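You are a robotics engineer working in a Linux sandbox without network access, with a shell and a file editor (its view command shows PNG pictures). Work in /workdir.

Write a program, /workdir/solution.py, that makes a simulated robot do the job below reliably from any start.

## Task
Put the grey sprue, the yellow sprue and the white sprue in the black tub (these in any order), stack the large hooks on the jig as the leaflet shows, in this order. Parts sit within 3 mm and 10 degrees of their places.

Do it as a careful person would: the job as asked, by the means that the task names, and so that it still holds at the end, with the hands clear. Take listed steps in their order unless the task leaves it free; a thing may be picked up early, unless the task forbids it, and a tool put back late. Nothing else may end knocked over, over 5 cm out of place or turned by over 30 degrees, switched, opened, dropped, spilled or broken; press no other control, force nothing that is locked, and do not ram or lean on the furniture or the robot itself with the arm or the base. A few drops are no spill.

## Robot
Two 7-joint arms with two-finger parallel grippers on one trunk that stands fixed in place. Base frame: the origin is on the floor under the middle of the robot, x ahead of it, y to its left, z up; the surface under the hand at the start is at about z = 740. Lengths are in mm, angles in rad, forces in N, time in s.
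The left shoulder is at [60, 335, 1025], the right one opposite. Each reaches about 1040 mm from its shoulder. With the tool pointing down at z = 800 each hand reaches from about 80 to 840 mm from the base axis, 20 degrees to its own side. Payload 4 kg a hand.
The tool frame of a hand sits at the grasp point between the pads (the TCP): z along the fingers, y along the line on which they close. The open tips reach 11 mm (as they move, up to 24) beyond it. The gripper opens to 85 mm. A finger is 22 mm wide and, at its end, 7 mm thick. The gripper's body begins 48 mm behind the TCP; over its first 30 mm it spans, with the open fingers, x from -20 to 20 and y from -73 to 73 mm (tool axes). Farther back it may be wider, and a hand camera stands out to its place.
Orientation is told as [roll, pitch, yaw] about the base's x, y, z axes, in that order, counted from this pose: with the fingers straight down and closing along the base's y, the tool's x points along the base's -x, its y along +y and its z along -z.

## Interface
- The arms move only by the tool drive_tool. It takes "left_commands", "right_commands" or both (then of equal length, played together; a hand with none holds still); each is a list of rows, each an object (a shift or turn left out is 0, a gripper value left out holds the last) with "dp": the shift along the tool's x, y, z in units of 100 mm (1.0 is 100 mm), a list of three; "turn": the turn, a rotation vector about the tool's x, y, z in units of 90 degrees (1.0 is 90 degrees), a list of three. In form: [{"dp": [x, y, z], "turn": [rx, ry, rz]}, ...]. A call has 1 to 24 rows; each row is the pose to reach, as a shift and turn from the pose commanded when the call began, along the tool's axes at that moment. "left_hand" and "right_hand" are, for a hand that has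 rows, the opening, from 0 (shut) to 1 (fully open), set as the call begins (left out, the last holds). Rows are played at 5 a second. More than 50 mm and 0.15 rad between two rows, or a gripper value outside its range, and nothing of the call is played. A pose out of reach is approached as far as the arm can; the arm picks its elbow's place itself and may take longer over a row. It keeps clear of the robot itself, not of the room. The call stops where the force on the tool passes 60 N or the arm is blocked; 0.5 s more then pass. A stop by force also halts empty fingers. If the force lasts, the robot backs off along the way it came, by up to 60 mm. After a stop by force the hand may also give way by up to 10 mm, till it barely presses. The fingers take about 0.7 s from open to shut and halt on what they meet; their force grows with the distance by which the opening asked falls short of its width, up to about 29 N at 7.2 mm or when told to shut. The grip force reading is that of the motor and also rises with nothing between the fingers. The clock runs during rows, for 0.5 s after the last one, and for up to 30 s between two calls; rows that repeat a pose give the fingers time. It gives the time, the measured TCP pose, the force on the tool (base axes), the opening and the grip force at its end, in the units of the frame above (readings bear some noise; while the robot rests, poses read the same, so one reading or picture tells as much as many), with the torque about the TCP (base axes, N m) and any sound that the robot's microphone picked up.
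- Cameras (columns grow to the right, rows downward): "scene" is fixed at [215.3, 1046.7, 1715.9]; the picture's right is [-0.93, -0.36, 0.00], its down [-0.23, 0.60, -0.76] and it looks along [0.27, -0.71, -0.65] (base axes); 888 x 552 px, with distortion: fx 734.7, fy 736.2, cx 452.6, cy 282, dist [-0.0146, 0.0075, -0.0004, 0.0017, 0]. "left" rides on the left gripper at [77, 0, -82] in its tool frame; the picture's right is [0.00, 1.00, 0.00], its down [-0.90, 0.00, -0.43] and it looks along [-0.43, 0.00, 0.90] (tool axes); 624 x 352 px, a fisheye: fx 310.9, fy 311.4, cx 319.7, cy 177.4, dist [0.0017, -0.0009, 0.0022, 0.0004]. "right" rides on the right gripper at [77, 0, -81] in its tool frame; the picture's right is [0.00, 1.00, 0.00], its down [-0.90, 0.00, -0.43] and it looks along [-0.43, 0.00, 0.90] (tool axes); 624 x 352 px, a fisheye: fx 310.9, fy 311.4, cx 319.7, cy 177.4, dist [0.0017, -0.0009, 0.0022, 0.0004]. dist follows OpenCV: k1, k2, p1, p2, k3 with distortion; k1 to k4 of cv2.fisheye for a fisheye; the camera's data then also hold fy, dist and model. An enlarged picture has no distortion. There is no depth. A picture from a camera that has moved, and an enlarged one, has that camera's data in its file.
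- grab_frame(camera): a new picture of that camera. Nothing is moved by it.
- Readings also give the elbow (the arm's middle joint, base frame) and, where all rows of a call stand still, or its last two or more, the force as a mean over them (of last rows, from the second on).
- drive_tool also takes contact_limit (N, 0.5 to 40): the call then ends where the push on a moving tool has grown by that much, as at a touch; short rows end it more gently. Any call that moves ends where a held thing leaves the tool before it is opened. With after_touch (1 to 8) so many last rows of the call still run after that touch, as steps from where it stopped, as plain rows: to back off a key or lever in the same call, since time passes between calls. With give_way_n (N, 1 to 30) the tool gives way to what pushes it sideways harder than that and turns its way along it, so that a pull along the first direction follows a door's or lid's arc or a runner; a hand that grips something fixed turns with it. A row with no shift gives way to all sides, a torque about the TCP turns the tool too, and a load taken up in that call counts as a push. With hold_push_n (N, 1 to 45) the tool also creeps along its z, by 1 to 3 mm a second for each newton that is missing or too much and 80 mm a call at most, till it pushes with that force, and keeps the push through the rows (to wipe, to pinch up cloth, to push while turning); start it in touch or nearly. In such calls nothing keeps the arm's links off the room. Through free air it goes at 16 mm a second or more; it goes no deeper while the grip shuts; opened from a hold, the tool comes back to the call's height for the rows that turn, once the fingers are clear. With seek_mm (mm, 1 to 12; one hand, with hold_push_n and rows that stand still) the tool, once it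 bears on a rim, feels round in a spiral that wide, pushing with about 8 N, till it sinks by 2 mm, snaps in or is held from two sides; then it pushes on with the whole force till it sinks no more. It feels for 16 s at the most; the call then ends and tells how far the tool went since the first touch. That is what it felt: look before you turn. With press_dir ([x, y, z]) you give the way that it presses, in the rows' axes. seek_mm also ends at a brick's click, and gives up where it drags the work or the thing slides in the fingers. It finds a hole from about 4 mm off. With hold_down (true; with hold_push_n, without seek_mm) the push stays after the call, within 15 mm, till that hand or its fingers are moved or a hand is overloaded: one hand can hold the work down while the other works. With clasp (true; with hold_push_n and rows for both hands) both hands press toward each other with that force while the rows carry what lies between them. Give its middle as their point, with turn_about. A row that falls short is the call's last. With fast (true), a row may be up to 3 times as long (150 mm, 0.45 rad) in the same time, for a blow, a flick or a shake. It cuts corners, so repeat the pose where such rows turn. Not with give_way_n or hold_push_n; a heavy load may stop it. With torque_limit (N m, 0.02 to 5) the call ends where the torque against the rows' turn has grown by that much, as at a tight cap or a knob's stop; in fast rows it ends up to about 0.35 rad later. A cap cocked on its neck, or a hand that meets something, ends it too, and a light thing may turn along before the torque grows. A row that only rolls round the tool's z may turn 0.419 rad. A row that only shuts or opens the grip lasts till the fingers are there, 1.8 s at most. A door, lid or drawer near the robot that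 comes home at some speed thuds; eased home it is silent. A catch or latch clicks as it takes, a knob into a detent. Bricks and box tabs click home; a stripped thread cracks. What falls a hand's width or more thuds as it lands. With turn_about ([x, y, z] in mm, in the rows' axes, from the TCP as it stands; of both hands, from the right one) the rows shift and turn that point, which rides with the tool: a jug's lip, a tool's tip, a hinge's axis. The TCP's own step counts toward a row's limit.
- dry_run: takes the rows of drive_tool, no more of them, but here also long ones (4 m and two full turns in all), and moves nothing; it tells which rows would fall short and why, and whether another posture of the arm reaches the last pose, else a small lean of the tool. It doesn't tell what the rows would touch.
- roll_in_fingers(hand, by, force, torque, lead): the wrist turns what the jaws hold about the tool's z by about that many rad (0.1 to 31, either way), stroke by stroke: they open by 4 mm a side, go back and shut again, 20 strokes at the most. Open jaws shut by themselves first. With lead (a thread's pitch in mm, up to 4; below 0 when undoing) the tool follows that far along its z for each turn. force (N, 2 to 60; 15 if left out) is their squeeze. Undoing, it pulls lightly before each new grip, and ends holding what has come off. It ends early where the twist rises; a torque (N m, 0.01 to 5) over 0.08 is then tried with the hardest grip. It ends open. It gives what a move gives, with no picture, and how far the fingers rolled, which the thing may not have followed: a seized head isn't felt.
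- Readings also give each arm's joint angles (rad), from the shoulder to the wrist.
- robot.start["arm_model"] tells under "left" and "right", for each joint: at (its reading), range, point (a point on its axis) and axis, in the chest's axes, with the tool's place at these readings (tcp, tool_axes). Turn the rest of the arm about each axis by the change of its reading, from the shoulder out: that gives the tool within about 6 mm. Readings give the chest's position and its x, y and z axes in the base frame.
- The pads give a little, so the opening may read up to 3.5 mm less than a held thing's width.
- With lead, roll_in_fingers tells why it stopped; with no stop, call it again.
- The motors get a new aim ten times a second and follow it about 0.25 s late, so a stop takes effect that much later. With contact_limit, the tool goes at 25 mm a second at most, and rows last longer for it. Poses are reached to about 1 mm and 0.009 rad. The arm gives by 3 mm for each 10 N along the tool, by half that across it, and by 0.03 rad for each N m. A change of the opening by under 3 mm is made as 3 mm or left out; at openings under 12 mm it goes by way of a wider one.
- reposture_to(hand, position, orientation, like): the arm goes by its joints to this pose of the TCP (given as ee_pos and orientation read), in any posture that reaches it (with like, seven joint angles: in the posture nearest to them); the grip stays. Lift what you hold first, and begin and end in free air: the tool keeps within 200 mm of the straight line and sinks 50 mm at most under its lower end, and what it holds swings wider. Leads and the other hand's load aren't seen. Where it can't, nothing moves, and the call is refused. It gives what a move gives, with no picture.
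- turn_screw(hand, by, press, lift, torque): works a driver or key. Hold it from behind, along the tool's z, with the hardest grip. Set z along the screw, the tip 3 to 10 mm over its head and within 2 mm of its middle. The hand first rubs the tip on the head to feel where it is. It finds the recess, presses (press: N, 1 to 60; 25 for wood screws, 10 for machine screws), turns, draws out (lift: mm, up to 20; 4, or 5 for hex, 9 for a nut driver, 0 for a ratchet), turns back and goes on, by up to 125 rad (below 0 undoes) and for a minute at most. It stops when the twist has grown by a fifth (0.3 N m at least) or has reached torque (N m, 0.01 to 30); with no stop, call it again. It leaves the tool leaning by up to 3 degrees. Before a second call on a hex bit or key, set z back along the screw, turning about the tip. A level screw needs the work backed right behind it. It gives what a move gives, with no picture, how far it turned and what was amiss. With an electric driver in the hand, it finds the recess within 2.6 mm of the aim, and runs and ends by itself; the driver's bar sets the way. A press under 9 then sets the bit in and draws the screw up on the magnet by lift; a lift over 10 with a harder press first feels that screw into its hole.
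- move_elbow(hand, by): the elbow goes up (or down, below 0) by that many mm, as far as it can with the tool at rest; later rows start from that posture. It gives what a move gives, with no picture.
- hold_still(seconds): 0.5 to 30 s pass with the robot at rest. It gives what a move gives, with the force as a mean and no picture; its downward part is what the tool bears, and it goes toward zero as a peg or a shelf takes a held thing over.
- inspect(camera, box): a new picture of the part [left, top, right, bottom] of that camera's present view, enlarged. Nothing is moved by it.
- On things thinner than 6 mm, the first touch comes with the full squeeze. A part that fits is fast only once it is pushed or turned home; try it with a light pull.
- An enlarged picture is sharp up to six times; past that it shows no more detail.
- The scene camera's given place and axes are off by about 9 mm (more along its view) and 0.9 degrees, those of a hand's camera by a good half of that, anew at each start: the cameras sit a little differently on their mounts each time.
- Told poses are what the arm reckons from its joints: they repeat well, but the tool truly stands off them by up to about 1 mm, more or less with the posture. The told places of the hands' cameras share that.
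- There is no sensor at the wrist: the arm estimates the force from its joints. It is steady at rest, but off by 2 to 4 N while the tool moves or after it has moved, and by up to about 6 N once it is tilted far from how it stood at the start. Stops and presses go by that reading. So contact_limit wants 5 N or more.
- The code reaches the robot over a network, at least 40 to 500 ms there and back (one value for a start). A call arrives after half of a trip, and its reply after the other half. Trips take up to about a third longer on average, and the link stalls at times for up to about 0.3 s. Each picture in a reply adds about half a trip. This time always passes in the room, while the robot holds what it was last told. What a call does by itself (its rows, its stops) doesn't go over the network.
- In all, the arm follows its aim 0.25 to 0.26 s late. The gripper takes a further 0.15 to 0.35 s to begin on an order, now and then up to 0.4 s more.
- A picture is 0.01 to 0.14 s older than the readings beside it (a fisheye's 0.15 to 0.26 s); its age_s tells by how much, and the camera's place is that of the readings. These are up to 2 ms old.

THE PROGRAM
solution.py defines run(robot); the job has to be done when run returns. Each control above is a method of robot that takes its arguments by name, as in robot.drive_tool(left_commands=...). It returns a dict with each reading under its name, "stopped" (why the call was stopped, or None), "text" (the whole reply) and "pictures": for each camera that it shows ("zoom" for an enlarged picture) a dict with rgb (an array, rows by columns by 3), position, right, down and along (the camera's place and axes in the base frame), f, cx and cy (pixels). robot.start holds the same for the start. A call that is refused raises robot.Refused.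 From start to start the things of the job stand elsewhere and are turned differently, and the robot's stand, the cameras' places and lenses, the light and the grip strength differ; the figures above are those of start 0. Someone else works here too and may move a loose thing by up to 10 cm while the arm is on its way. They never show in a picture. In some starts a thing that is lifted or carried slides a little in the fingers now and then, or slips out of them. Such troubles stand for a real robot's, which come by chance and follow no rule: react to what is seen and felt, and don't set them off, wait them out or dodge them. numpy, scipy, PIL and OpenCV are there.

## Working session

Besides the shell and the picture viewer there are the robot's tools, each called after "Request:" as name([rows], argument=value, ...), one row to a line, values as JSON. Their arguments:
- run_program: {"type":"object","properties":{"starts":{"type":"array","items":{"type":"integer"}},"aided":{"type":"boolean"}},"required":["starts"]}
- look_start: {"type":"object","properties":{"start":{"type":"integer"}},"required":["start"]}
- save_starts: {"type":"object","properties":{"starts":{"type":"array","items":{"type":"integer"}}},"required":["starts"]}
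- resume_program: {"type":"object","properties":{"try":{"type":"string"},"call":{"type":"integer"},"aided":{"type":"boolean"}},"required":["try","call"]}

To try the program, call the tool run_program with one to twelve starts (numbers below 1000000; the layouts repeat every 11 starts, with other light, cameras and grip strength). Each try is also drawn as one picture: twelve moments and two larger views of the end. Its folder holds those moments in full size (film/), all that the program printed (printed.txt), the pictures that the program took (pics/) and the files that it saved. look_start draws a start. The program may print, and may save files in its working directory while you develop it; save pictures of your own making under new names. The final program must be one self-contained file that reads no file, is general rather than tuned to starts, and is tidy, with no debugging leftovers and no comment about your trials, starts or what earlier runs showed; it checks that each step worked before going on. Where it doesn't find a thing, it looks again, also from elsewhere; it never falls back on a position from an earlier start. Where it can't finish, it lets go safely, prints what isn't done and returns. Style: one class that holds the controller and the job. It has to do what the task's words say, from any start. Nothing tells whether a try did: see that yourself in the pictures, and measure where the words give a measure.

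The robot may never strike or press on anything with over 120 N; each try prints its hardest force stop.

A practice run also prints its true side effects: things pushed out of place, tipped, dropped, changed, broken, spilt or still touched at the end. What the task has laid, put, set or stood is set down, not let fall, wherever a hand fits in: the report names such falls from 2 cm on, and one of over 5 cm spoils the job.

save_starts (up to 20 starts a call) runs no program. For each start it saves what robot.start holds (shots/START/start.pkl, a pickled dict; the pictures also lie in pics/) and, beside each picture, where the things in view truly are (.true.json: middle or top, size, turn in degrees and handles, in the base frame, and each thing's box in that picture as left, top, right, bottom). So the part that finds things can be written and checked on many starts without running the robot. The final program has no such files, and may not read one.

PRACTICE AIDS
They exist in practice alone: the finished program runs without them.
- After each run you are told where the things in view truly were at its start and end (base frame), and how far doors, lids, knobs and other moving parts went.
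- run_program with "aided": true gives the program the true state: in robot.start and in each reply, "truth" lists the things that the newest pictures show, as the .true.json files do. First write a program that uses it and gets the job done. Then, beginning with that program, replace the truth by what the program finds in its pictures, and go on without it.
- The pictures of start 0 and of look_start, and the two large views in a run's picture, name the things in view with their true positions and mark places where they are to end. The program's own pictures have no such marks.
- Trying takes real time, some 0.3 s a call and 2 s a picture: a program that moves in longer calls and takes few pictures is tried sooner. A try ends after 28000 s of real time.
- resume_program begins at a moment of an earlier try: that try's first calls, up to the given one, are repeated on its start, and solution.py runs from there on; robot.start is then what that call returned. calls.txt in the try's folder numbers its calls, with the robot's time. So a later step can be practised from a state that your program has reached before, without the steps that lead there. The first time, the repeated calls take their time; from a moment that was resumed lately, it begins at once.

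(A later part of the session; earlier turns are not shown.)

```bash
cd /workdir && cat src/c_vision.py
```

```text
    # ------------------------------------------------------------------ pictures

    @staticmethod
    def told_camera(picture):
        u, _, v = np.linalg.svd(np.array([picture[k] for k in ("right", "down", "along")]).T)
        return pose(picture["position"], u @ v)

    def camera(self, view):
        return view.told @ self.mount_error.get(view.hand, np.eye(4))

    def project(self, view, points, camera=None):
        local = into_frame(self.camera(view) if camera is None else camera, points)
        return view.centre + view.f * local[..., :2] / np.maximum(local[..., 2:], 1.0)

    def look(self, hand, points=None, margin=12):
        """An enlarged picture that holds the points, or else a wide one."""
        lens = self.lens[hand]
        centre, size = np.array([lens["cx"], lens["cy"]]), np.array(lens["rgb"].shape[1::-1])
        if points is None:
            low, high = centre - lens["f"] * np.array([0.76, 0.4]), centre + lens["f"] * np.array([0.76, 0.3])
        else:
            camera = self.tool(hand) @ self.camera_on_tool[hand] @ self.mount_error.get(hand, np.eye(4))
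            local = into_frame(camera, points)
            angle = np.arctan2(np.linalg.norm(local[:, :2], axis=1), local[:, 2])
            pixels = centre + lens["f"] * np.minimum(angle, 0.8)[:, None] * unit(local[:, :2])
            low, high = pixels.min(0) - margin, pixels.max(0) + margin
        low = np.clip(low, 0, size - 60)
        high = np.clip(high, low + 40, size)
        reply = self.robot.inspect(camera=hand, box=[int(v) for v in (*low, *high)])
        return self.make_view(hand, reply["pictures"]["zoom"], self.opening(hand))

    def make_view(self, hand, picture, opening):
        """A picture with its colour channels and a mask of what the hand leaves free."""
        rgb = cv2.GaussianBlur(picture["rgb"].astype(np.float32), (0, 0), 0.6)
        red, green, blue = cv2.split(rgb)
        channels = {"dark": -np.log(red + 60), "light": np.log(green + 60),
                    "yellow": 1.5 * (green - blue) / (red + 60),
                    "not red": 2.0 * (green - red) / (red + green + 20)}
        view = Record(hand=hand, rgb=rgb, channels=channels, told=self.told_camera(picture),
                      f=picture["f"], centre=np.array([picture["cx"], picture["cy"]]) - 0.5,
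                      free=np.ones(rgb.shape[:2], np.uint8))
        tool = view.told @ np.linalg.inv(self.camera_on_tool[hand])
        slack = 1.0 if hand in self.mount_error else 5.0
        return self.without(view, [into_base(tool, corners(np.subtract(low, slack), np.add(high, slack)))
                                   for low, high in hand_boxes(opening)[:7]])

    def without(self, view, bodies):
        """The view with these convex bodies, each given by its corners, masked out."""
        free = view.free.copy()
        for body in bodies:
            if into_frame(self.camera(view), body)[:, 2].min() > 5:
                pixels = np.clip(self.project(view, body), -9000, 9000)
                cv2.fillConvexPoly(free, cv2.convexHull(np.int32(pixels.round())), 0)
        return Record(**{**vars(view), "free": free})

    @staticmethod
    def body(kind, frame, slack=0.0):
        if kind == "sprue":
            half = SPRUE.radius + slack
            return into_base(frame, corners((-half, -half, 0), (half, half, SPRUE.height)))
        shape = SHAPES[kind]
        outline = shape.loops[0] + slack * np.sign(shape.loops[0])
        return into_base(frame, [(x, y, z * (shape.height / 2 + slack)) for x, y in outline for z in (-1, 1)])

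    def sample(self, view, image, points):
        """Values of an image of this view at points of the room; zero outside it."""
        pixels = np.clip(self.project(view, points), -9, 9999).astype(np.float32)
        flat = pixels.reshape(-1, pixels.shape[-2], 2)
        values = cv2.remap(image, flat[..., 0], flat[..., 1], cv2.INTER_LINEAR)
        return values.reshape(pixels.shape[:-1] + image.shape[2:])

    def plan_view(self, view, z, cell, area=WORK_AREA):
        """The picture as a map of the plane at height z: colours, mask and each cell's place."""
        x, y = np.meshgrid(*(np.arange(a, b, cell) for a, b in np.transpose(area)))
        grid = np.dstack([x, y, np.full_like(x, z)])
        local = into_frame(self.camera(view), grid)
        steep = np.linalg.norm(local, axis=-1) < 2.2 * (self.camera(view)[2, 3] - z)
        seen = (self.sample(view, view.free, grid) > 0) & steep
        crop = ndimage.find_objects(seen.astype(int))[0] if seen.any() else np.s_[:2, :2]
        blur = 0.35 * cell * view.f / np.linalg.norm(local[crop], axis=-1).mean()
        rgb = self.sample(view, cv2.GaussianBlur(view.rgb, (0, 0), max(blur, 0.3)), grid[crop])
        return rgb, seen[crop], grid[crop]

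    # ------------------------------------------------------------------ finding flat parts

    @staticmethod
    def table_colour(rgb, seen):
        reddish = seen & (rgb[..., 0] > 1.25 * rgb[..., 1]) & (rgb[..., 1] < 1.4 * rgb[..., 2])
        return np.median(rgb[reddish], axis=0) if reddish.sum() > 30 else np.array([130.0, 75.0, 72.0])

    def evidence(self, kind, rgb, seen, cell):
        """For each cell of a map, from -1 to 1: does it have the looks of this kind of part?"""
        red, green, blue = cv2.split(rgb)
        table = self.table_colour(rgb, seen)
        yellow = (np.minimum(red, green) - blue) / (green + blue + 10)
        if kind == "hook":
            around = cv2.morphologyEx(np.where(seen, red, red[seen].max()), cv2.MORPH_CLOSE, disc(14 / cell))
            score = (0.55 - red / (around + 1)) / 0.12
        elif kind == "jig":
            score = (yellow - 0.2) / 0.08
        elif kind == "tub":
            redness = (red - green) / (red + green + 10) / ((table[0] - table[1]) / (table[0] + table[1]))
            score = np.minimum((0.5 - redness) / 0.2, (1.05 - green / table[0]) / 0.2)
        else:
            pale = np.minimum((green / table[1] - 1.5) / 0.2, (0.2 - yellow) / 0.05)
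            pale = np.minimum(pale, (green / (red + 1) - 0.8) / 0.05)
            score = cv2.morphologyEx(pale, cv2.MORPH_CLOSE, disc(14 / cell))
        return (np.clip(score, -1, 1) * seen).astype(np.float32)

    def match(self, view, kind, z, turns, area, least):
        """Rough poses of a part, from sliding its outline over a map; the best first, with scores."""
        shape = SHAPES[kind]
        rgb, seen, grid = self.plan_view(view, z, shape.cell, area)
        if seen.sum() < 100:
            return []
        evidence = self.evidence(kind, rgb, seen, shape.cell)
        ray = grid[seen].mean(0) - self.camera(view)[:3, 3]
        half, guesses = int(1.2 * shape.radius / shape.cell) + 5, []
        for rotation in turns:
            outline = shape.loops[0] @ rotation[:, :2].T
            outline = (outline[:, :2] - outline[:, 2:] * ray[:2] / ray[2]) / shape.cell + half
            inside = cv2.fillPoly(np.zeros((2 * half + 1,) * 2, np.uint8), [np.int32(outline * 16)], 1, shift=4)
            if inside.sum() < 0.35 * cv2.contourArea(np.float32(shape.loops[0])) / shape.cell ** 2:
                continue
            band = cv2.dilate(inside, disc(4)) - cv2.dilate(inside, disc(1))
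            template = (inside / inside.sum() - band / band.sum()) / 2
            score = cv2.filter2D(evidence, -1, template, borderType=cv2.BORDER_CONSTANT)
            peaks = (score >= least) & (score == cv2.dilate(score, np.ones((half, half), np.uint8)))
            guesses += [(value, pose(place, rotation)) for value, place in zip(score[peaks], grid[peaks])]
        return sorted(guesses, key=lambda guess: -guess[0])

    def silhouette(self, view, shape, frame):
        """Points on a part's silhouette, their outward normals in the picture, and pixels per mm."""
        eye = into_frame(frame, self.camera(view)[:3, 3])
        along = np.cross((0, 0, 1), shape.normals)
        facing = ((eye - shape.points) * shape.normals).sum(1) > 0
        points = shape.points - shape.bevel * shape.normals
        points[:, 2] = np.where(facing, -1, 1) * np.sign(eye[2]) * (shape.height / 2 - shape.bevel)
        outward = unit(np.cross(along, eye - points)) * np.sign(eye[2])
        points = into_base(frame, points + shape.bevel * outward)
        pixels = self.project(view, points)
        tangents = self.project(view, points + along @ frame[:3, :3].T) - pixels
        steps = self.project(view, points + outward @ frame[:3, :3].T) - pixels
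        normals = unit(tangents[:, ::-1] * (1, -1))
        scales = (normals * steps).sum(1)
        return points, normals * np.sign(scales)[:, None], np.abs(scales), facing

    @staticmethod
    def edge_offsets(view, channel, pixels, normals, reach):
        """How far along each normal the part's edge lies, whether it is in view and whether it shows."""
        steps = np.arange(-reach - 2, reach + 2.01, 0.5)
        lines = (pixels[:, None] + steps[None, :, None] * normals[:, None]).astype(np.float32)
        profiles = cv2.remap(view.channels[channel], lines[..., 0], lines[..., 1], cv2.INTER_LINEAR,
                             borderMode=cv2.BORDER_REPLICATE)
        free = cv2.remap(view.free, lines[..., 0], lines[..., 1], cv2.INTER_NEAREST).all(1)
        slopes = -2 * ndimage.gaussian_filter1d(profiles, 1.5, axis=1, order=1)
        peak = np.argmax((slopes * (1 - 0.3 * (steps / reach) ** 2))[:, 4:-4], axis=1) + 4
        before, at, after = (slopes[np.arange(len(peak)), peak + k] for k in (-1, 0, 1))
        nudge = np.clip(0.5 * (before - after) / np.minimum(before - 2 * at + after, -1e-9), -1, 1)
        return steps[peak] + 0.5 * nudge, free, free & (at > 0.035)

    def edges(self, view, shape, frame, reach, top_only):
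        """For each point of a part's outline: how its image moves with the pose, and the edge near it."""
        points, normals, scales, facing = self.silhouette(view, shape, frame)
        window = float(np.clip(reach * np.median(scales), 2.5, 60))
        pixels = self.project(view, points)
        offsets, free, found = self.edge_offsets(view, shape.channel, pixels, normals, window)
        slope = np.stack([((self.project(view, points + 0.1 * axis) - pixels) * normals).sum(1) / 0.1
                          for axis in np.eye(3)], axis=1)
        jacobian = np.column_stack([slope, np.cross(points - frame[:3, 3], slope), np.ones(len(slope))])
        used = ~(facing & top_only)
        return jacobian, offsets, free & used, found & used, scales, np.full(len(points), max(0.5, window / 5))

    def fit(self, views, kind, guess, reach=5.0, lift=1.0, lean=0.004, spread=20.0, top_only=False):
        """Draw a part's silhouette onto the edges in one or more pictures.

        `reach` is how far the edges may lie from the guess; `lift`, `lean` and `spread` tell how
        unsure its height, tilt and place are. The result's `match` is the share of the visible
        outline that was found and `shown` the share of the whole.
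        """
        frame, swell = guess.copy(), 0.0
        prior = np.diag(1 / np.array([spread, spread, lift, lean, lean, 1, 0.6 if kind == "hook" else 0.1])) ** 2
        for share in (1, 1, 0.7, 0.5, 0.35, 0.2, 0.15, 0.15):
            rows = [self.edges(view, SHAPES[kind], frame, share * reach, top_only) for view in views]
            jacobian, offsets, free, found, scales, noise = map(np.concatenate, zip(*rows))
            drift = np.r_[frame[:3, 3] - guess[:3, 3], turn_of(frame @ np.linalg.inv(guess)), swell]
            step = np.zeros(7)
            for softness in (3, 1.5, 1):
                misses = offsets - swell - jacobian @ step
                weights = found / (1 + (misses / (softness * noise)) ** 2) / (2 * noise) ** 2
                step = np.linalg.solve(jacobian.T @ (jacobian * weights[:, None]) + prior,
                                       jacobian.T @ (weights * (offsets - swell)) - prior @ drift)
            frame = pose(frame[:3, 3] + step[:3], turned(step[3:6]) @ frame[:3, :3])
            swell += step[6]
        tolerance = (0.25 if kind == "hook" else 0.7) + 0.3 * (len(views) > 1)
        good = found & (np.abs(misses) < np.maximum(1.0, tolerance * scales))
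        return Record(kind=kind, frame=frame, match=good.sum() / max(free.sum(), 1), shown=good.mean(),
                      sharpness=np.median(scales))

    def find(self, view, kind, area=WORK_AREA):
        """All parts of a kind that lie about level in a view."""
        hook = kind == "hook"
        z = RAIL.top if hook else TABLE + SHAPES[kind].height / 2
        view, found, tried = self.without(view, [self.leaflet.corners] if self.leaflet else []), [], []
        for _, guess in self.match(view, kind, z, HOOK_LEVEL if hook else HALF_TURNS, area, 0.45):
            near = SHAPES[kind].radius
            if any(apart(guess, p.frame) < near for p in found) or sum(apart(guess, t) < near for t in tried) > 1:
                continue
            tried.append(guess)
            if hook:
                part = self.fit([view], kind, guess, 4.0, lift=8.0, lean=0.08)
            else:
                part = self.fit([view], kind, guess, 10.0, lift=1.0 if view.hand in self.mount_error else 5.0)
            if part.shown > (0.75 if hook else 0.55) and abs(part.frame[2, 3] - z) < 30:
                found.append(part)
        return found

    def find_fallen_hook(self, views, area):
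        """A hook that is not yet known and may lie anyhow: tilted, overturned or partly hidden."""
        known = [self.body(kind, part.frame, 2) for kind in ("hook", "tub") for part in self.things[kind]]
        known += self.stack_bodies() + ([self.leaflet.corners] if self.leaflet else [])
        views = [self.without(view, known) for view in views]
        guesses = [(score, guess, view) for view in views
                   for score, guess in self.match(view, "hook", RAIL.top + 8, HOOK_ANYHOW, area, 0.25)[:20]]
        options = []
        for _, guess, view in sorted(guesses, key=lambda entry: -entry[0])[:40]:
            frame = self.fit([view], "hook", guess, 4.0, lift=12.0, lean=0.3).frame
            witnesses = [v for v in views if self.sample(v, v.free, self.body("hook", frame)).mean() > 0.2]
            if witnesses:
                frame = self.fit(witnesses, "hook", frame, 6.0, lift=12.0, lean=0.2).frame
                part = self.fit(witnesses, "hook", frame, 2.0, lift=3.0, lean=0.1)
                if self.body("hook", part.frame)[:, 2].min() > TABLE - 3 and part.frame[2, 3] < SAFE:
                    options.append(part)
        best = max(options, key=lambda part: part.shown * part.match, default=None)
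        self.note("fallen", len(guesses), best and (best.frame[:3, 3].round(1), np.degrees(np.arccos(best.frame[2, 2])).round(), best.shown.round(2), best.match.round(2)))
        return best if best and best.match > 0.6 and best.shown > 0.25 else None

    # ------------------------------------------------------------------ reading the jig

    def seat(self, station, layer):
        """Where a hook belongs on the jig."""
        height = PLATE[2] / 2 + (layer + 0.5) * HOOK_THICKNESS
        return self.things["jig"][0].frame @ level(*STATIONS[station], height)

    def stack_bodies(self, slack=1.5):
        return [np.vstack([self.body("hook", self.seat(station, layer), slack) for layer in (0, count - 1)])
                for station, count in enumerate(self.stacked) if count]

    def count_stack(self, views, station):
        """How many hooks sit on a station, by the height at which slanting views agree on the top one."""
        scores = [0.13]
        for layer in range(STACK):
            seat = self.seat(station, layer)
            top = self.fit(views, "hook", seat, 2.5, lift=0.1, spread=2.0, top_only=True)
            distance, angle = difference(seat, top.frame)
            scores.append(top.shown * (distance < 3.5 and angle < np.radians(9)))
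        self.note("stack", station, np.round(scores, 2))
        return int(np.argmax(scores))

    def blade_contrast(self, view, jig):
        """How clearly blades and pins show where they would stand on a jig with this pose."""
        total = []
        for station in STATIONS:
            seat = jig @ level(*station, PLATE[2] / 2)
            blade = [(x, y, z) for x, y, z in corners((-1, -1, 0), (1, 1, 18)) * (*BLADE.half, 1)]
            blade += [(-5, 0, BLADE.height), (5, 0, BLADE.height)]
            ring = np.exp(2j * np.pi * np.arange(16) / 16) * PIN.half[0]
            pin = [(c.real, c.imag, z) for c in ring for z in (0, 22)] + [(0, 0, PIN.height)]
            for post, at in ((blade, BLADE.at), (pin, PIN.at)):
                pixels = self.project(view, into_base(seat, np.add(post, (*at, 0))))
                inside = np.zeros_like(view.free)
                cv2.fillConvexPoly(inside, cv2.convexHull(np.int32(np.clip(pixels, -999, 9999).round())), 1)
                rim = cv2.morphologyEx(inside, cv2.MORPH_GRADIENT, disc(1)) & view.free
                total.append(rim)
        light = view.channels["light"]
        slope = np.hypot(cv2.Sobel(light, -1, 1, 0), cv2.Sobel(light, -1, 0, 1))
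        yellow = cv2.erode(np.uint8(view.channels["yellow"] > 0.15), disc(2))
        rims = np.any(total, axis=0) & (yellow > 0)
        return float(np.minimum(slope[rims], 0.3).mean()) if rims.sum() > 20 else 0.0

    def orient_jig(self, views, jig):
        """The plate looks the same from both ends: turn its frame to match blades and pins."""
        options = (jig, jig @ level(0, 0, 0, np.pi))
        votes = np.array([[self.blade_contrast(view, option) for option in options] for view in views])
        return options[int(np.argmax(votes[votes.min(1) > 0].sum(0)))]

    def find_leaflet(self, views):
        """The leaflet on its stand, as an obstacle that leans back from its straight foot."""
        cell = 4.0
        shape = tuple(np.ceil(np.ptp(WORK_AREA, axis=0) / cell).astype(int)[::-1])
        votes = np.zeros(shape)
        for view in views:
            known = [self.body(kind, part.frame, 8) for kind in ("board", "jig") for part in self.things[kind]]
            rgb, seen, grid = self.plan_view(self.without(view, known), TABLE, cell)
            row, column = ((grid[0, 0, :2] - WORK_AREA[0]) / cell).round().astype(int)[::-1]
            table = self.table_colour(rgb, seen)
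            paper = rgb[..., 1] > np.maximum(1.35 * table[1], 0.72 * rgb[..., 0])
            paper = cv2.morphologyEx(np.uint8(paper & seen), cv2.MORPH_CLOSE, disc(2))
            votes[row:row + seen.shape[0], column:column + seen.shape[1]] += seen * (2.0 * paper - 1)
        labels, count = ndimage.label(cv2.morphologyEx(np.uint8(votes > 0), cv2.MORPH_OPEN, disc(4)))
        blobs = [np.argwhere(labels == k + 1)[:, ::-1] * cell + WORK_AREA[0] for k in range(count)]
        feet = []
        for blob in (b for b in blobs if len(b) * cell ** 2 > 15000):
            for angle in np.radians(np.arange(-45, 46)):
                local = blob @ turned((0, 0, angle))[:2, :2]
                front = local[:, 0].min()
                foot = local[local[:, 0] < front + 20, 1]
                frame = level(0, 0, TABLE, angle) @ level(front, (foot.min() + foot.max()) / 2, 0)
                if np.ptp(foot) > 250:
                    feet.append((len(foot), frame, np.ptp(foot) / 2 + 10))
        if not feet:
            return None
        _, frame, half = max(feet, key=lambda foot: foot[0])
        return solid(into_base(frame, [(x, y, z) for x, z in LEAFLET_SECTION for y in (-half, half)]))

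    # ------------------------------------------------------------------ finding sprues

    @staticmethod
    def standing_out(rgb, per_mm):
        """How much each pixel differs from its surroundings; shade counts little, colour much."""
        size = int(np.clip(13 * per_mm, 3, 90)) * 2 + 1
        around = cv2.medianBlur(np.uint8(np.clip(rgb, 0, 255)), size).astype(np.float32)
        red, green, blue = cv2.split(np.log((rgb + 15) / (around + 15)))
        light = (red + green + blue) / 3
        return np.sqrt(((red - green) / 0.11) ** 2 + ((green - blue) / 0.2) ** 2
                       + (light / np.where(light > 0, 0.2, 0.45)) ** 2)

    def bare_table(self, view):
        return self.without(view, [self.body(kind, part.frame, 4) for kind in SHAPES for part in self.things[kind]])

    def find_sprues(self, view, area=WORK_AREA):
        """Small, thin things that lie on the table."""
        rgb, seen, grid = self.plan_view(self.bare_table(view), TABLE + 3, 1.0, area)
        if seen.sum() < 100:
            return []
        table = self.table_colour(rgb, seen)
        contrast = self.standing_out(np.where(seen[..., None], rgb, table).astype(np.float32), 1.0)
        on_table = (rgb[..., 0] > 1.15 * rgb[..., 1]) & (rgb[..., 1] < 1.4 * rgb[..., 2])
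        marks = np.uint8((contrast > 1) & seen)
        labels, _ = ndimage.label(cv2.dilate(marks, disc(3)))
        found = []
        for index, box in enumerate(ndimage.find_objects(labels)):
            wider = tuple(slice(max(s.start - 4, 0), s.stop + 4) for s in box)
            cells = (labels[wider] == index + 1) & (marks[wider] > 0)
            if not 70 < cells.sum() < 900:
                continue
            places = grid[wider][cells][:, :2]
            _, radius = cv2.minEnclosingCircle(np.float32(places))
            breadth = min(cv2.minAreaRect(np.float32(places))[1])
            strength = np.minimum(contrast[wider][cells], 3).sum()
            alone = seen[wider].mean() > 0.9 and on_table[wider][seen[wider] & ~cells].mean() > 0.9
            if 14 < radius < 42 and breadth > 10 and strength > 150 and alone:
                found.append(Record(kind="sprue", frame=level(*places.mean(0), TABLE), upright=True,
                                    shown=seen[wider].mean(),
                                    sharpness=view.f / np.linalg.norm(self.camera(view)[:3, 3] - grid[wider][0, 0])))
        return found

    def measure_sprue(self, views, near):
        """A sprue's place, from the body that all the views agree on.

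        If it stands upright, that is under its stalk; else under its middle, with y along its length.
        """
        axes = [np.arange(c - 30, c + 30.1) for c in near[:2, 3]] + [near[2, 3] + np.arange(1.0, 28.0, 2.0)]
        grid = np.stack(np.meshgrid(*axes, indexing="ij"), -1)
        thickness = np.full(grid.shape[:-1], np.inf)
        for view in views:
            per_mm = view.f / np.linalg.norm(self.camera(view)[:3, 3] - near[:3, 3])
            marks = np.uint8(self.standing_out(view.rgb, per_mm) > 1)
            marks = cv2.morphologyEx(marks, cv2.MORPH_CLOSE, disc(0.6 * per_mm)) & self.bare_table(view).free
            depth = cv2.distanceTransform(marks, cv2.DIST_L2, 3) / per_mm
            thickness = np.minimum(thickness, self.sample(view, depth, grid))
        columns = thickness[..., 2:10].mean(2) * (np.linalg.norm(grid[..., 0, :2] - near[:2, 3], axis=-1) < 20)
        best = np.unravel_index(np.argmax(columns), columns.shape)
        body = grid[thickness > 0.5][:, :2]
        self.note("stalk score", columns[best].round(2), len(body))
        if columns[best] > 1.7:
            return Record(kind="sprue", frame=level(*grid[best][0, :2], near[2, 3]), upright=True)
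        if len(body) < 40:
            return None
        across = np.linalg.eigh(np.cov(body.T))[1][:, 0]
        return Record(kind="sprue", frame=level(*body.mean(0), near[2, 3], np.arctan2(across[1], across[0])),
                      upright=False)

    def count_sprues(self, view, tub):
        """How many sprues lie in the tub, by the length of all that is thin and stands out on its floor."""
        rgb, seen, grid = self.plan_view(view, TUB_FLOOR + 2, 0.5, tub[:2, 3] + np.array([[-95], [95]]))
        floor = seen & (np.abs(into_frame(tub, grid)[..., :2]) < np.array(TUB[:2]) / 2 - 10).all(-1)
        if floor.sum() < 1000:
            return self.in_tub
        rgb = np.where(floor[..., None], rgb, np.median(rgb[floor], axis=0)).astype(np.float32)
        marks = cv2.morphologyEx(np.uint8(self.standing_out(rgb, 2.0) > 1), cv2.MORPH_CLOSE, disc(2))
        outlines = cv2.findContours(marks, cv2.RETR_LIST, cv2.CHAIN_APPROX_SIMPLE)[0]
        lengths = [cv2.arcLength(outline, True) / 4 for outline in outlines]
        self.note("tub lengths", np.round([x for x in lengths if x > 8]))
        return int(round(sum(length for length in lengths if length > 8) / SPRUE.length))
```

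```bash
cd /workdir && cat src/d_survey.py src/e_plan.py
```

```text
    # ------------------------------------------------------------------ surveying the table

    def overview(self, hand, x, y, turn):
        """A wide picture of the table round a point on the hand's own side."""
        far = x > 700
        twists = (180, 140, 220) if far else (90, 270, 180)
        leans = (-30, -15) if far else (0, -15, -30)
        target = np.array([x, SIDE[hand] * y, TABLE])
        seen = self.face(hand, target, 340 if far else 400, np.roll(twists, -turn), leans)
        return [self.look(hand)] if seen else []

    def survey(self):
        """Look over the whole table, each time from somewhere else, and list what lies on it."""
        turn, views = self.surveys, []
        self.surveys += 1
        for x, places in ((600, (420, 150)), (800, (30, 330))):
            for hand in sorted(SIDE, key=lambda hand: hand in self.parked):
                for y in places:
                    views += self.overview(hand, x - 40 * (turn % 3), y, turn)
            if not turn and x < 700:
                self.take_stock(views, ("jig", "board", "hook"))
                self.leaflet = self.find_leaflet(views)
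                for hand in sorted(SIDE, key=lambda hand: hand in self.parked):
                    self.calibrate(hand)
        self.things["hook"], self.things["sprue"] = [], []
        self.leaflet = self.find_leaflet(views) or self.leaflet
        self.take_stock(views)
        return views

    def take_stock(self, views, kinds=("jig", "tub", "board", "hook", "sprue"), area=WORK_AREA):
        """List what the views show, and forget what has gone from a place that they show."""
        for kind in kinds:
            known = self.things[kind]
            parts = [part for view in views for part in
                     (self.find_sprues(view, area) if kind == "sprue" else self.find(view, kind, area))]
            parts.sort(key=lambda part: -part.shown ** 4 * part.sharpness)
            if kind in ("jig", "tub"):
                if kind == "jig" and parts and known and parts[0].frame[:3, 0] @ known[0].frame[:3, 0] < 0:
                    parts[0].frame = parts[0].frame @ level(0, 0, 0, np.pi)
                self.things[kind] = (parts + known)[:1]
                continue
            parts += [part for part in known if kind == "board" or not self.in_sight(views, part, area)]
            self.things[kind] = []
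            for part in parts:
                spacing = 150 if kind == "board" else 30
                if not self.seated(part) and all(apart(part.frame, p.frame) > spacing for p in self.things[kind]):
                    self.things[kind].append(part)
        self.note("stock", {k: len(v) for k, v in self.things.items()})

    def in_sight(self, views, part, area):
        body = self.body(part.kind, part.frame, 6)
        inside = ((body[:, :2] > area[0]) & (body[:, :2] < area[1])).all()
        return inside and any(self.sample(view, view.free, body).all() for view in views)

    def seated(self, part):
        seats = [self.seat(station, 0) for station in range(len(STATIONS)) if self.jig_known and part.kind == "hook"]
        return any(apart(part.frame, seat) < 6 and difference(part.frame, seat)[1] < 0.2 for seat in seats)

    def missing_hooks(self):
        held = bool(self.load and self.load.part.kind == "hook")
        return STACK * len(STATIONS) - sum(self.stacked) - len(self.things["hook"]) - held

    def gather_fallen(self, views, area=WORK_AREA):
        """Add the hooks that only a thorough search makes out, and fly higher while one stands up."""
        for _ in range(self.missing_hooks() if self.jig_known else 0):
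            hook = self.find_fallen_hook(views, area)
            if hook is None:
                break
            self.things["hook"].append(hook)
        self.ceiling = max([SAFE] + [self.body("hook", h.frame)[:, 2].max() + 8 for h in self.things["hook"]])

    def from_two_sides(self, hand, target, distance, twists, leans, points=None):
        """Pictures of a point at two twists (degrees), or near them; the nearer twist first."""
        now = np.degrees(self.twist(hand, self.aim[hand]))
        return [self.look(hand, points) for twist in sorted(twists, key=lambda twist: abs(twist - now))
                if self.face(hand, target, distance, (twist, twist - 25, twist + 25), leans)]

    def look_round(self, hand, point):
        """Take stock of the table near a point."""
        self.rounds += 1
        turn = 20 * (self.rounds % 3 - 1)
        views = self.from_two_sides(hand, np.r_[point[:2], TABLE], 270, (110 + turn, 250 + turn), (-8, -20, -30))
        self.take_stock(views)
        return views

    def inspect_jig(self, hand):
        """Measure the jig, count its stacks and list any hook that lies loose on it or by it."""
        for _ in range(3):
            jig = self.things["jig"][0]
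            views = self.from_two_sides(hand, jig.frame[:3, 3], 210, (75, 285), (10, 0),
                                        self.body("jig", jig.frame, 35))
            seen = self.fit(views, "jig", jig.frame) if len(views) == 2 else Record(match=0)
            if seen.match > 0.6 and seen.shown > 0.4:
                break
            self.note("JIG NOT SEEN")
            self.look_round(hand, jig.frame[:3, 3])
        else:
            raise RuntimeError("the jig cannot be made out")
        jig.frame = seen.frame if self.jig_known else self.orient_jig(views, seen.frame)
        self.jig_known = True
        self.stacked = [self.count_stack(views, station) for station in range(len(STATIONS))]
        area = jig.frame[:2, 3] + np.array([[-150], [150]])
        self.things["hook"] = [hook for hook in self.things["hook"] if not self.on_jig(hook)]
        self.take_stock(views, ("hook",), area)
        self.gather_fallen(views, area)

    def on_jig(self, part):
        offset = into_frame(self.things["jig"][0].frame, part.frame[:3, 3])
        return (np.abs(offset[:2]) < np.array(PLATE[:2]) / 2 + 20).all()

    def inspect_tub(self, hand):
        """Count the sprues in the tub."""
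        tub = self.things["tub"][0]
        if self.face(hand, tub.frame[:3, 3], 220, (180, 150, 210), (-24, -32)):
            view = self.look(hand, self.body("tub", tub.frame, 20))
            self.take_stock([view], ("tub",))
            self.in_tub = self.count_sprues(view, self.things["tub"][0].frame)
            self.note("in tub", self.in_tub)

    def calibrate(self, hand):
        """Work out how the hand's camera truly sits, from hooks seen at several turns and leans."""
        if not self.things["hook"]:
            raise RuntimeError("no hooks are to be seen")
        home = level(520, SIDE[hand] * 250, TABLE)
        target = min(self.things["hook"], key=lambda hook: apart(hook.frame, home)).frame[:3, 3]
        views, sightings, hooks = [], [], []
        for distance, twist, leans in ((260, 70, (0, -15)), (170, 130, (12, 0, -15)), (260, 190, (-30,)),
                                       (170, 240, (-30, -15)), (220, 290, (8, -8, -20))):
            if not self.face(hand, target, distance, (twist, twist + 20, twist - 20), leans):
                continue
            view = self.look(hand, target + corners((-70, -70, 0), (70, 70, 0)))
            views.append(view)
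            for part in self.find(view, "hook", target[:2] + np.array([[-170], [170]])):
                if part.shown > 0.85 and part.frame[2, 2] > 0.99:
                    index = next((k for k, h in enumerate(hooks) if apart(h, part.frame) < 25), len(hooks))
                    hooks += [part.frame] * (index == len(hooks))
                    sightings.append((len(views) - 1, index, self.project(view, into_base(part.frame, HOOK_MARKS))))
        if len({k for k, _, _ in sightings}) < 3:
            raise RuntimeError(f"the {hand} camera shows too little to be calibrated")

        def misfit(values):
            mount = pose(values[:3], turned(values[3:6] / 100))
            places = values[6:6 + 4 * len(hooks)].reshape(-1, 4)
            slips = values[6 + 4 * len(hooks):].reshape(-1, 3)
            misses = [(self.project(views[k], into_base(level(*places[index]), HOOK_MARKS),
                                    shifted(views[k].told, *slips[k]) @ mount) - pixels).ravel() / 0.4
                      for k, index, pixels in sightings]
            return np.concatenate([*misses, slips.ravel() / 0.3, values[:3] / 6, values[3:6],
                                   places[:, 2] - RAIL.top - HOOK_THICKNESS / 2])

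        guess = np.r_[np.zeros(6), np.ravel([(*h[:3, 3], yaw_of(h)) for h in hooks]), np.zeros(3 * len(views))]
        values = optimize.least_squares(misfit, optimize.least_squares(misfit, guess, loss="soft_l1").x,
                                        loss="cauchy", f_scale=2.0).x
        self.mount_error[hand] = pose(values[:3], turned(values[3:6] / 100))
        self.note("calibrated", hand, np.round(values[:6], 2), len(views), len(sightings), np.round(np.std(misfit(values)), 2), np.round(values[6:6 + 4 * len(hooks)].reshape(-1, 4)[:, 2], 1), np.abs(values[6 + 4 * len(hooks):]).max().round(2))

    # ------------------------------------------------------------------ choosing hand and grip

    def obstacles(self, but=None):
        """All that a hand must keep off, a little wider than it is."""
        def block(frame, x, y, half_x, half_y, top):
            floor = level(*frame[:2, 3], 0, yaw_of(frame)) @ level(x, y, 0)
            return into_base(floor, corners((-half_x - 2, -half_y - 2, TABLE - 20), (half_x + 2, half_y + 2, top)))

        bodies = [block(np.eye(4), 0, 0, 2000, 2000, TABLE)]
        for board in self.things["board"]:
            bodies.append(block(board.frame, 0, 0, BOARD[0] / 2, BOARD[1] / 2, TABLE + BOARD[2]))
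            bodies += [block(board.frame, 0, side * RAIL.offset, *RAIL.half, RAIL.top) for side in (-1, 1)]
        for jig in self.things["jig"]:
            top = TABLE + PLATE[2]
            bodies.append(block(jig.frame, 0, 0, PLATE[0] / 2, PLATE[1] / 2, top))
            bodies += [block(jig.frame, *np.add(station, post.at), *post.half, top + post.height)
                       for station in STATIONS for post in (BLADE, PIN)]
        for tub in self.things["tub"]:
            x, y, top = TUB[0] / 2, TUB[1] / 2, TABLE + TUB[2]
            bodies.append(block(tub.frame, 0, 0, x, y, TUB_FLOOR))
            bodies += [block(tub.frame, side * (x - 2), 0, 4, y, top) for side in (-1, 1)]
            bodies += [block(tub.frame, 0, side * (y - 2), x, 4, top) for side in (-1, 1)]
        for sprue in (part for part in self.things["sprue"] if part is not but):
            bodies.append(block(sprue.frame, 0, 0, 22, 22, sprue.frame[2, 3] + SPRUE.runner))
            bodies.append(block(sprue.frame, 0, 0, 11, 11, sprue.frame[2, 3] + SPRUE.height))
        bodies += [self.body("hook", hook.frame, 1.0) for hook in self.things["hook"] if hook is not but]
        return [solid(body) for body in bodies + self.stack_bodies(0.0)]

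    def easiest(self, hand, grip, frames, obstacles):
        """Of these poses of a part, the one at which the hand holds it most easily, and the cost."""
        tools = [frame @ grip.tool for frame in frames]
        costs = [self.strain(hand, tool) if tool[2, 2] < -0.3 else np.inf for tool in tools]
        for k in np.argsort(costs, kind="stable"):
            if costs[k] == np.inf:
                break
            cost = costs[k] + self.strain(hand, self.above(tools[k]))
            points = into_base(tools[k], grip.points)
            points = points[points[:, 2] < self.ceiling] + (0, 0, 1.8 * grip.shallow)
            if cost < np.inf and gap(points, obstacles, 1.0) > 0.3 and self.clears_leaflet(tools[k]):
                return frames[k], cost
        return None, np.inf

    def plan(self, part, starts, goals, grips):
        """The easiest move of one hand that takes a part from one of its starts to one of its goals."""
        obstacles, best = self.obstacles(but=part), Record(cost=np.inf)
        for grip, hand in itertools.product(grips, SIDE):
            cost = grip.cost + 0.3 * (hand in self.parked)
            if cost < best.cost:
                start, start_cost = self.easiest(hand, grip, starts, obstacles)
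                if cost + start_cost < best.cost:
                    goal, goal_cost = self.easiest(hand, grip, goals, obstacles)
                    if cost + start_cost + goal_cost < best.cost:
                        best = Record(part=part, hand=hand, grip=grip, start=start, goal=goal,
                                      cost=cost + start_cost + goal_cost, final=True)
        return best

    def free_places(self, part, on_rails):
        """Places on the rails or the bare table where a part has room, the nearest to both arms first."""
        kinds = [kind for kind in self.things if kind != "board" or not on_rails]
        others = [solid(self.body(kind, p.frame)) for kind in kinds for p in self.things[kind] if p is not part]
        if on_rails:
            places = [into_base(board.frame, (x, side * RAIL.offset, 0))[:2] for board in self.things["board"]
                      for x in range(-90, 91, 30) for side in (-1, 1)]
        else:
            places = [np.array([x, y]) for x in range(370, 701, 30) for y in range(-420, 421, 30)]
        places.sort(key=lambda place: np.linalg.norm(place - (480, 0)))
        height, chosen = RAIL.top if on_rails else TABLE, []
        for place in places:
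            roomy = gap(np.array([[*place, height + 2]]), others, 60.0) > (40 if on_rails else 52)
            if roomy and len(chosen) < 6 and all(np.linalg.norm(place - other) > 55 for other in chosen):
                chosen.append(place)
        return [level(*place, height) for place in chosen]

    def resting_poses(self, part):
        """For each free place in turn, the poses in which a part may wait there for another grip."""
        if part.kind == "sprue":
            places, offset = self.free_places(part, False), np.eye(4)
        else:
            places = self.free_places(part, True) + self.free_places(part, False)
            face = FINGERS_DOWN if part.frame[2, 2] < 0 else np.eye(3)
            offset = pose((0, 0, HOOK_THICKNESS / 2), face) @ level(*np.negative(HOOK_BALANCE), 0)
        return [[place @ level(0, 0, 0, yaw) @ offset for yaw in TURNS] for place in places]

    def plan_relay(self, part, starts, goals, first_grips, second_grips):
        """The first of two moves, for a part that no single grip takes to its goal."""
        best, obstacles = Record(cost=np.inf), self.obstacles(but=part)
        first_grips = [grip for grip in first_grips
                       if any(self.easiest(hand, grip, starts, obstacles)[1] < np.inf for hand in SIDE)]
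        for rests in self.resting_poses(part) if first_grips else []:
            for choice in [rests] if part.kind == "sprue" else [[rest] for rest in rests]:
                first = self.plan(part, starts, choice, first_grips)
                if first.cost < best.cost:
                    first.cost += self.plan(part, choice, goals, second_grips).cost + RELAY_COST
                    first.final = False
                    best = min(best, first, key=lambda move: move.cost)
            if best.cost < np.inf:
                break
        return best

    def tub_places(self):
        spot = into_base(self.things["tub"][0].frame, (*TUB_SPOTS[self.in_tub % len(TUB_SPOTS)], 0))
        return [level(*spot[:2], TUB_FLOOR, yaw) for yaw in TURNS]

    def plan_sprue(self, sprue):
        starts = [sprue.frame @ level(0, 0, 0, yaw) for yaw in (TURNS if sprue.upright else (0, np.pi))]
        grips = sprue_grips(sprue.upright)
        move = self.plan(sprue, starts, self.tub_places(), grips)
        return move if move.cost < np.inf else self.plan_relay(sprue, starts, self.tub_places(), grips, grips)

    def next_seat(self):
        """The leaflet adds one hook to each station in every step."""
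        station = int(np.argmin(self.stacked))
        return station, self.seat(station, self.stacked[station])

    def plan_hook(self, hook, relay):
        """A hook goes to the jig; an overturned one is first stood on edge, so that it topples face up."""
        overturned = hook.frame[2, 2] < 0
        grips = hook_grips(overturned)
        if overturned:
            goals = [place @ level(0, 0, 0, yaw) @ standing for place in self.free_places(hook, False)
                     for yaw in TURNS for standing in HOOK_TOPPLING]
            last_grips = [grip for grip in grips if abs(grip.lean) > 30]
        else:
            goals = [shifted(self.next_seat()[1], z=4.0)]
            last_grips = [grip for grip in grips if -30 <= grip.lean <= 12]     # the camera sees the jig well
        move = self.plan(hook, [hook.frame], goals, last_grips)
        move.final = not overturned
        if relay and move.cost > RELAY_COST + 1 + 99 * overturned:
            move = min(move, self.plan_relay(hook, [hook.frame], goals, grips, last_grips), key=lambda m: m.cost)
        return move
```

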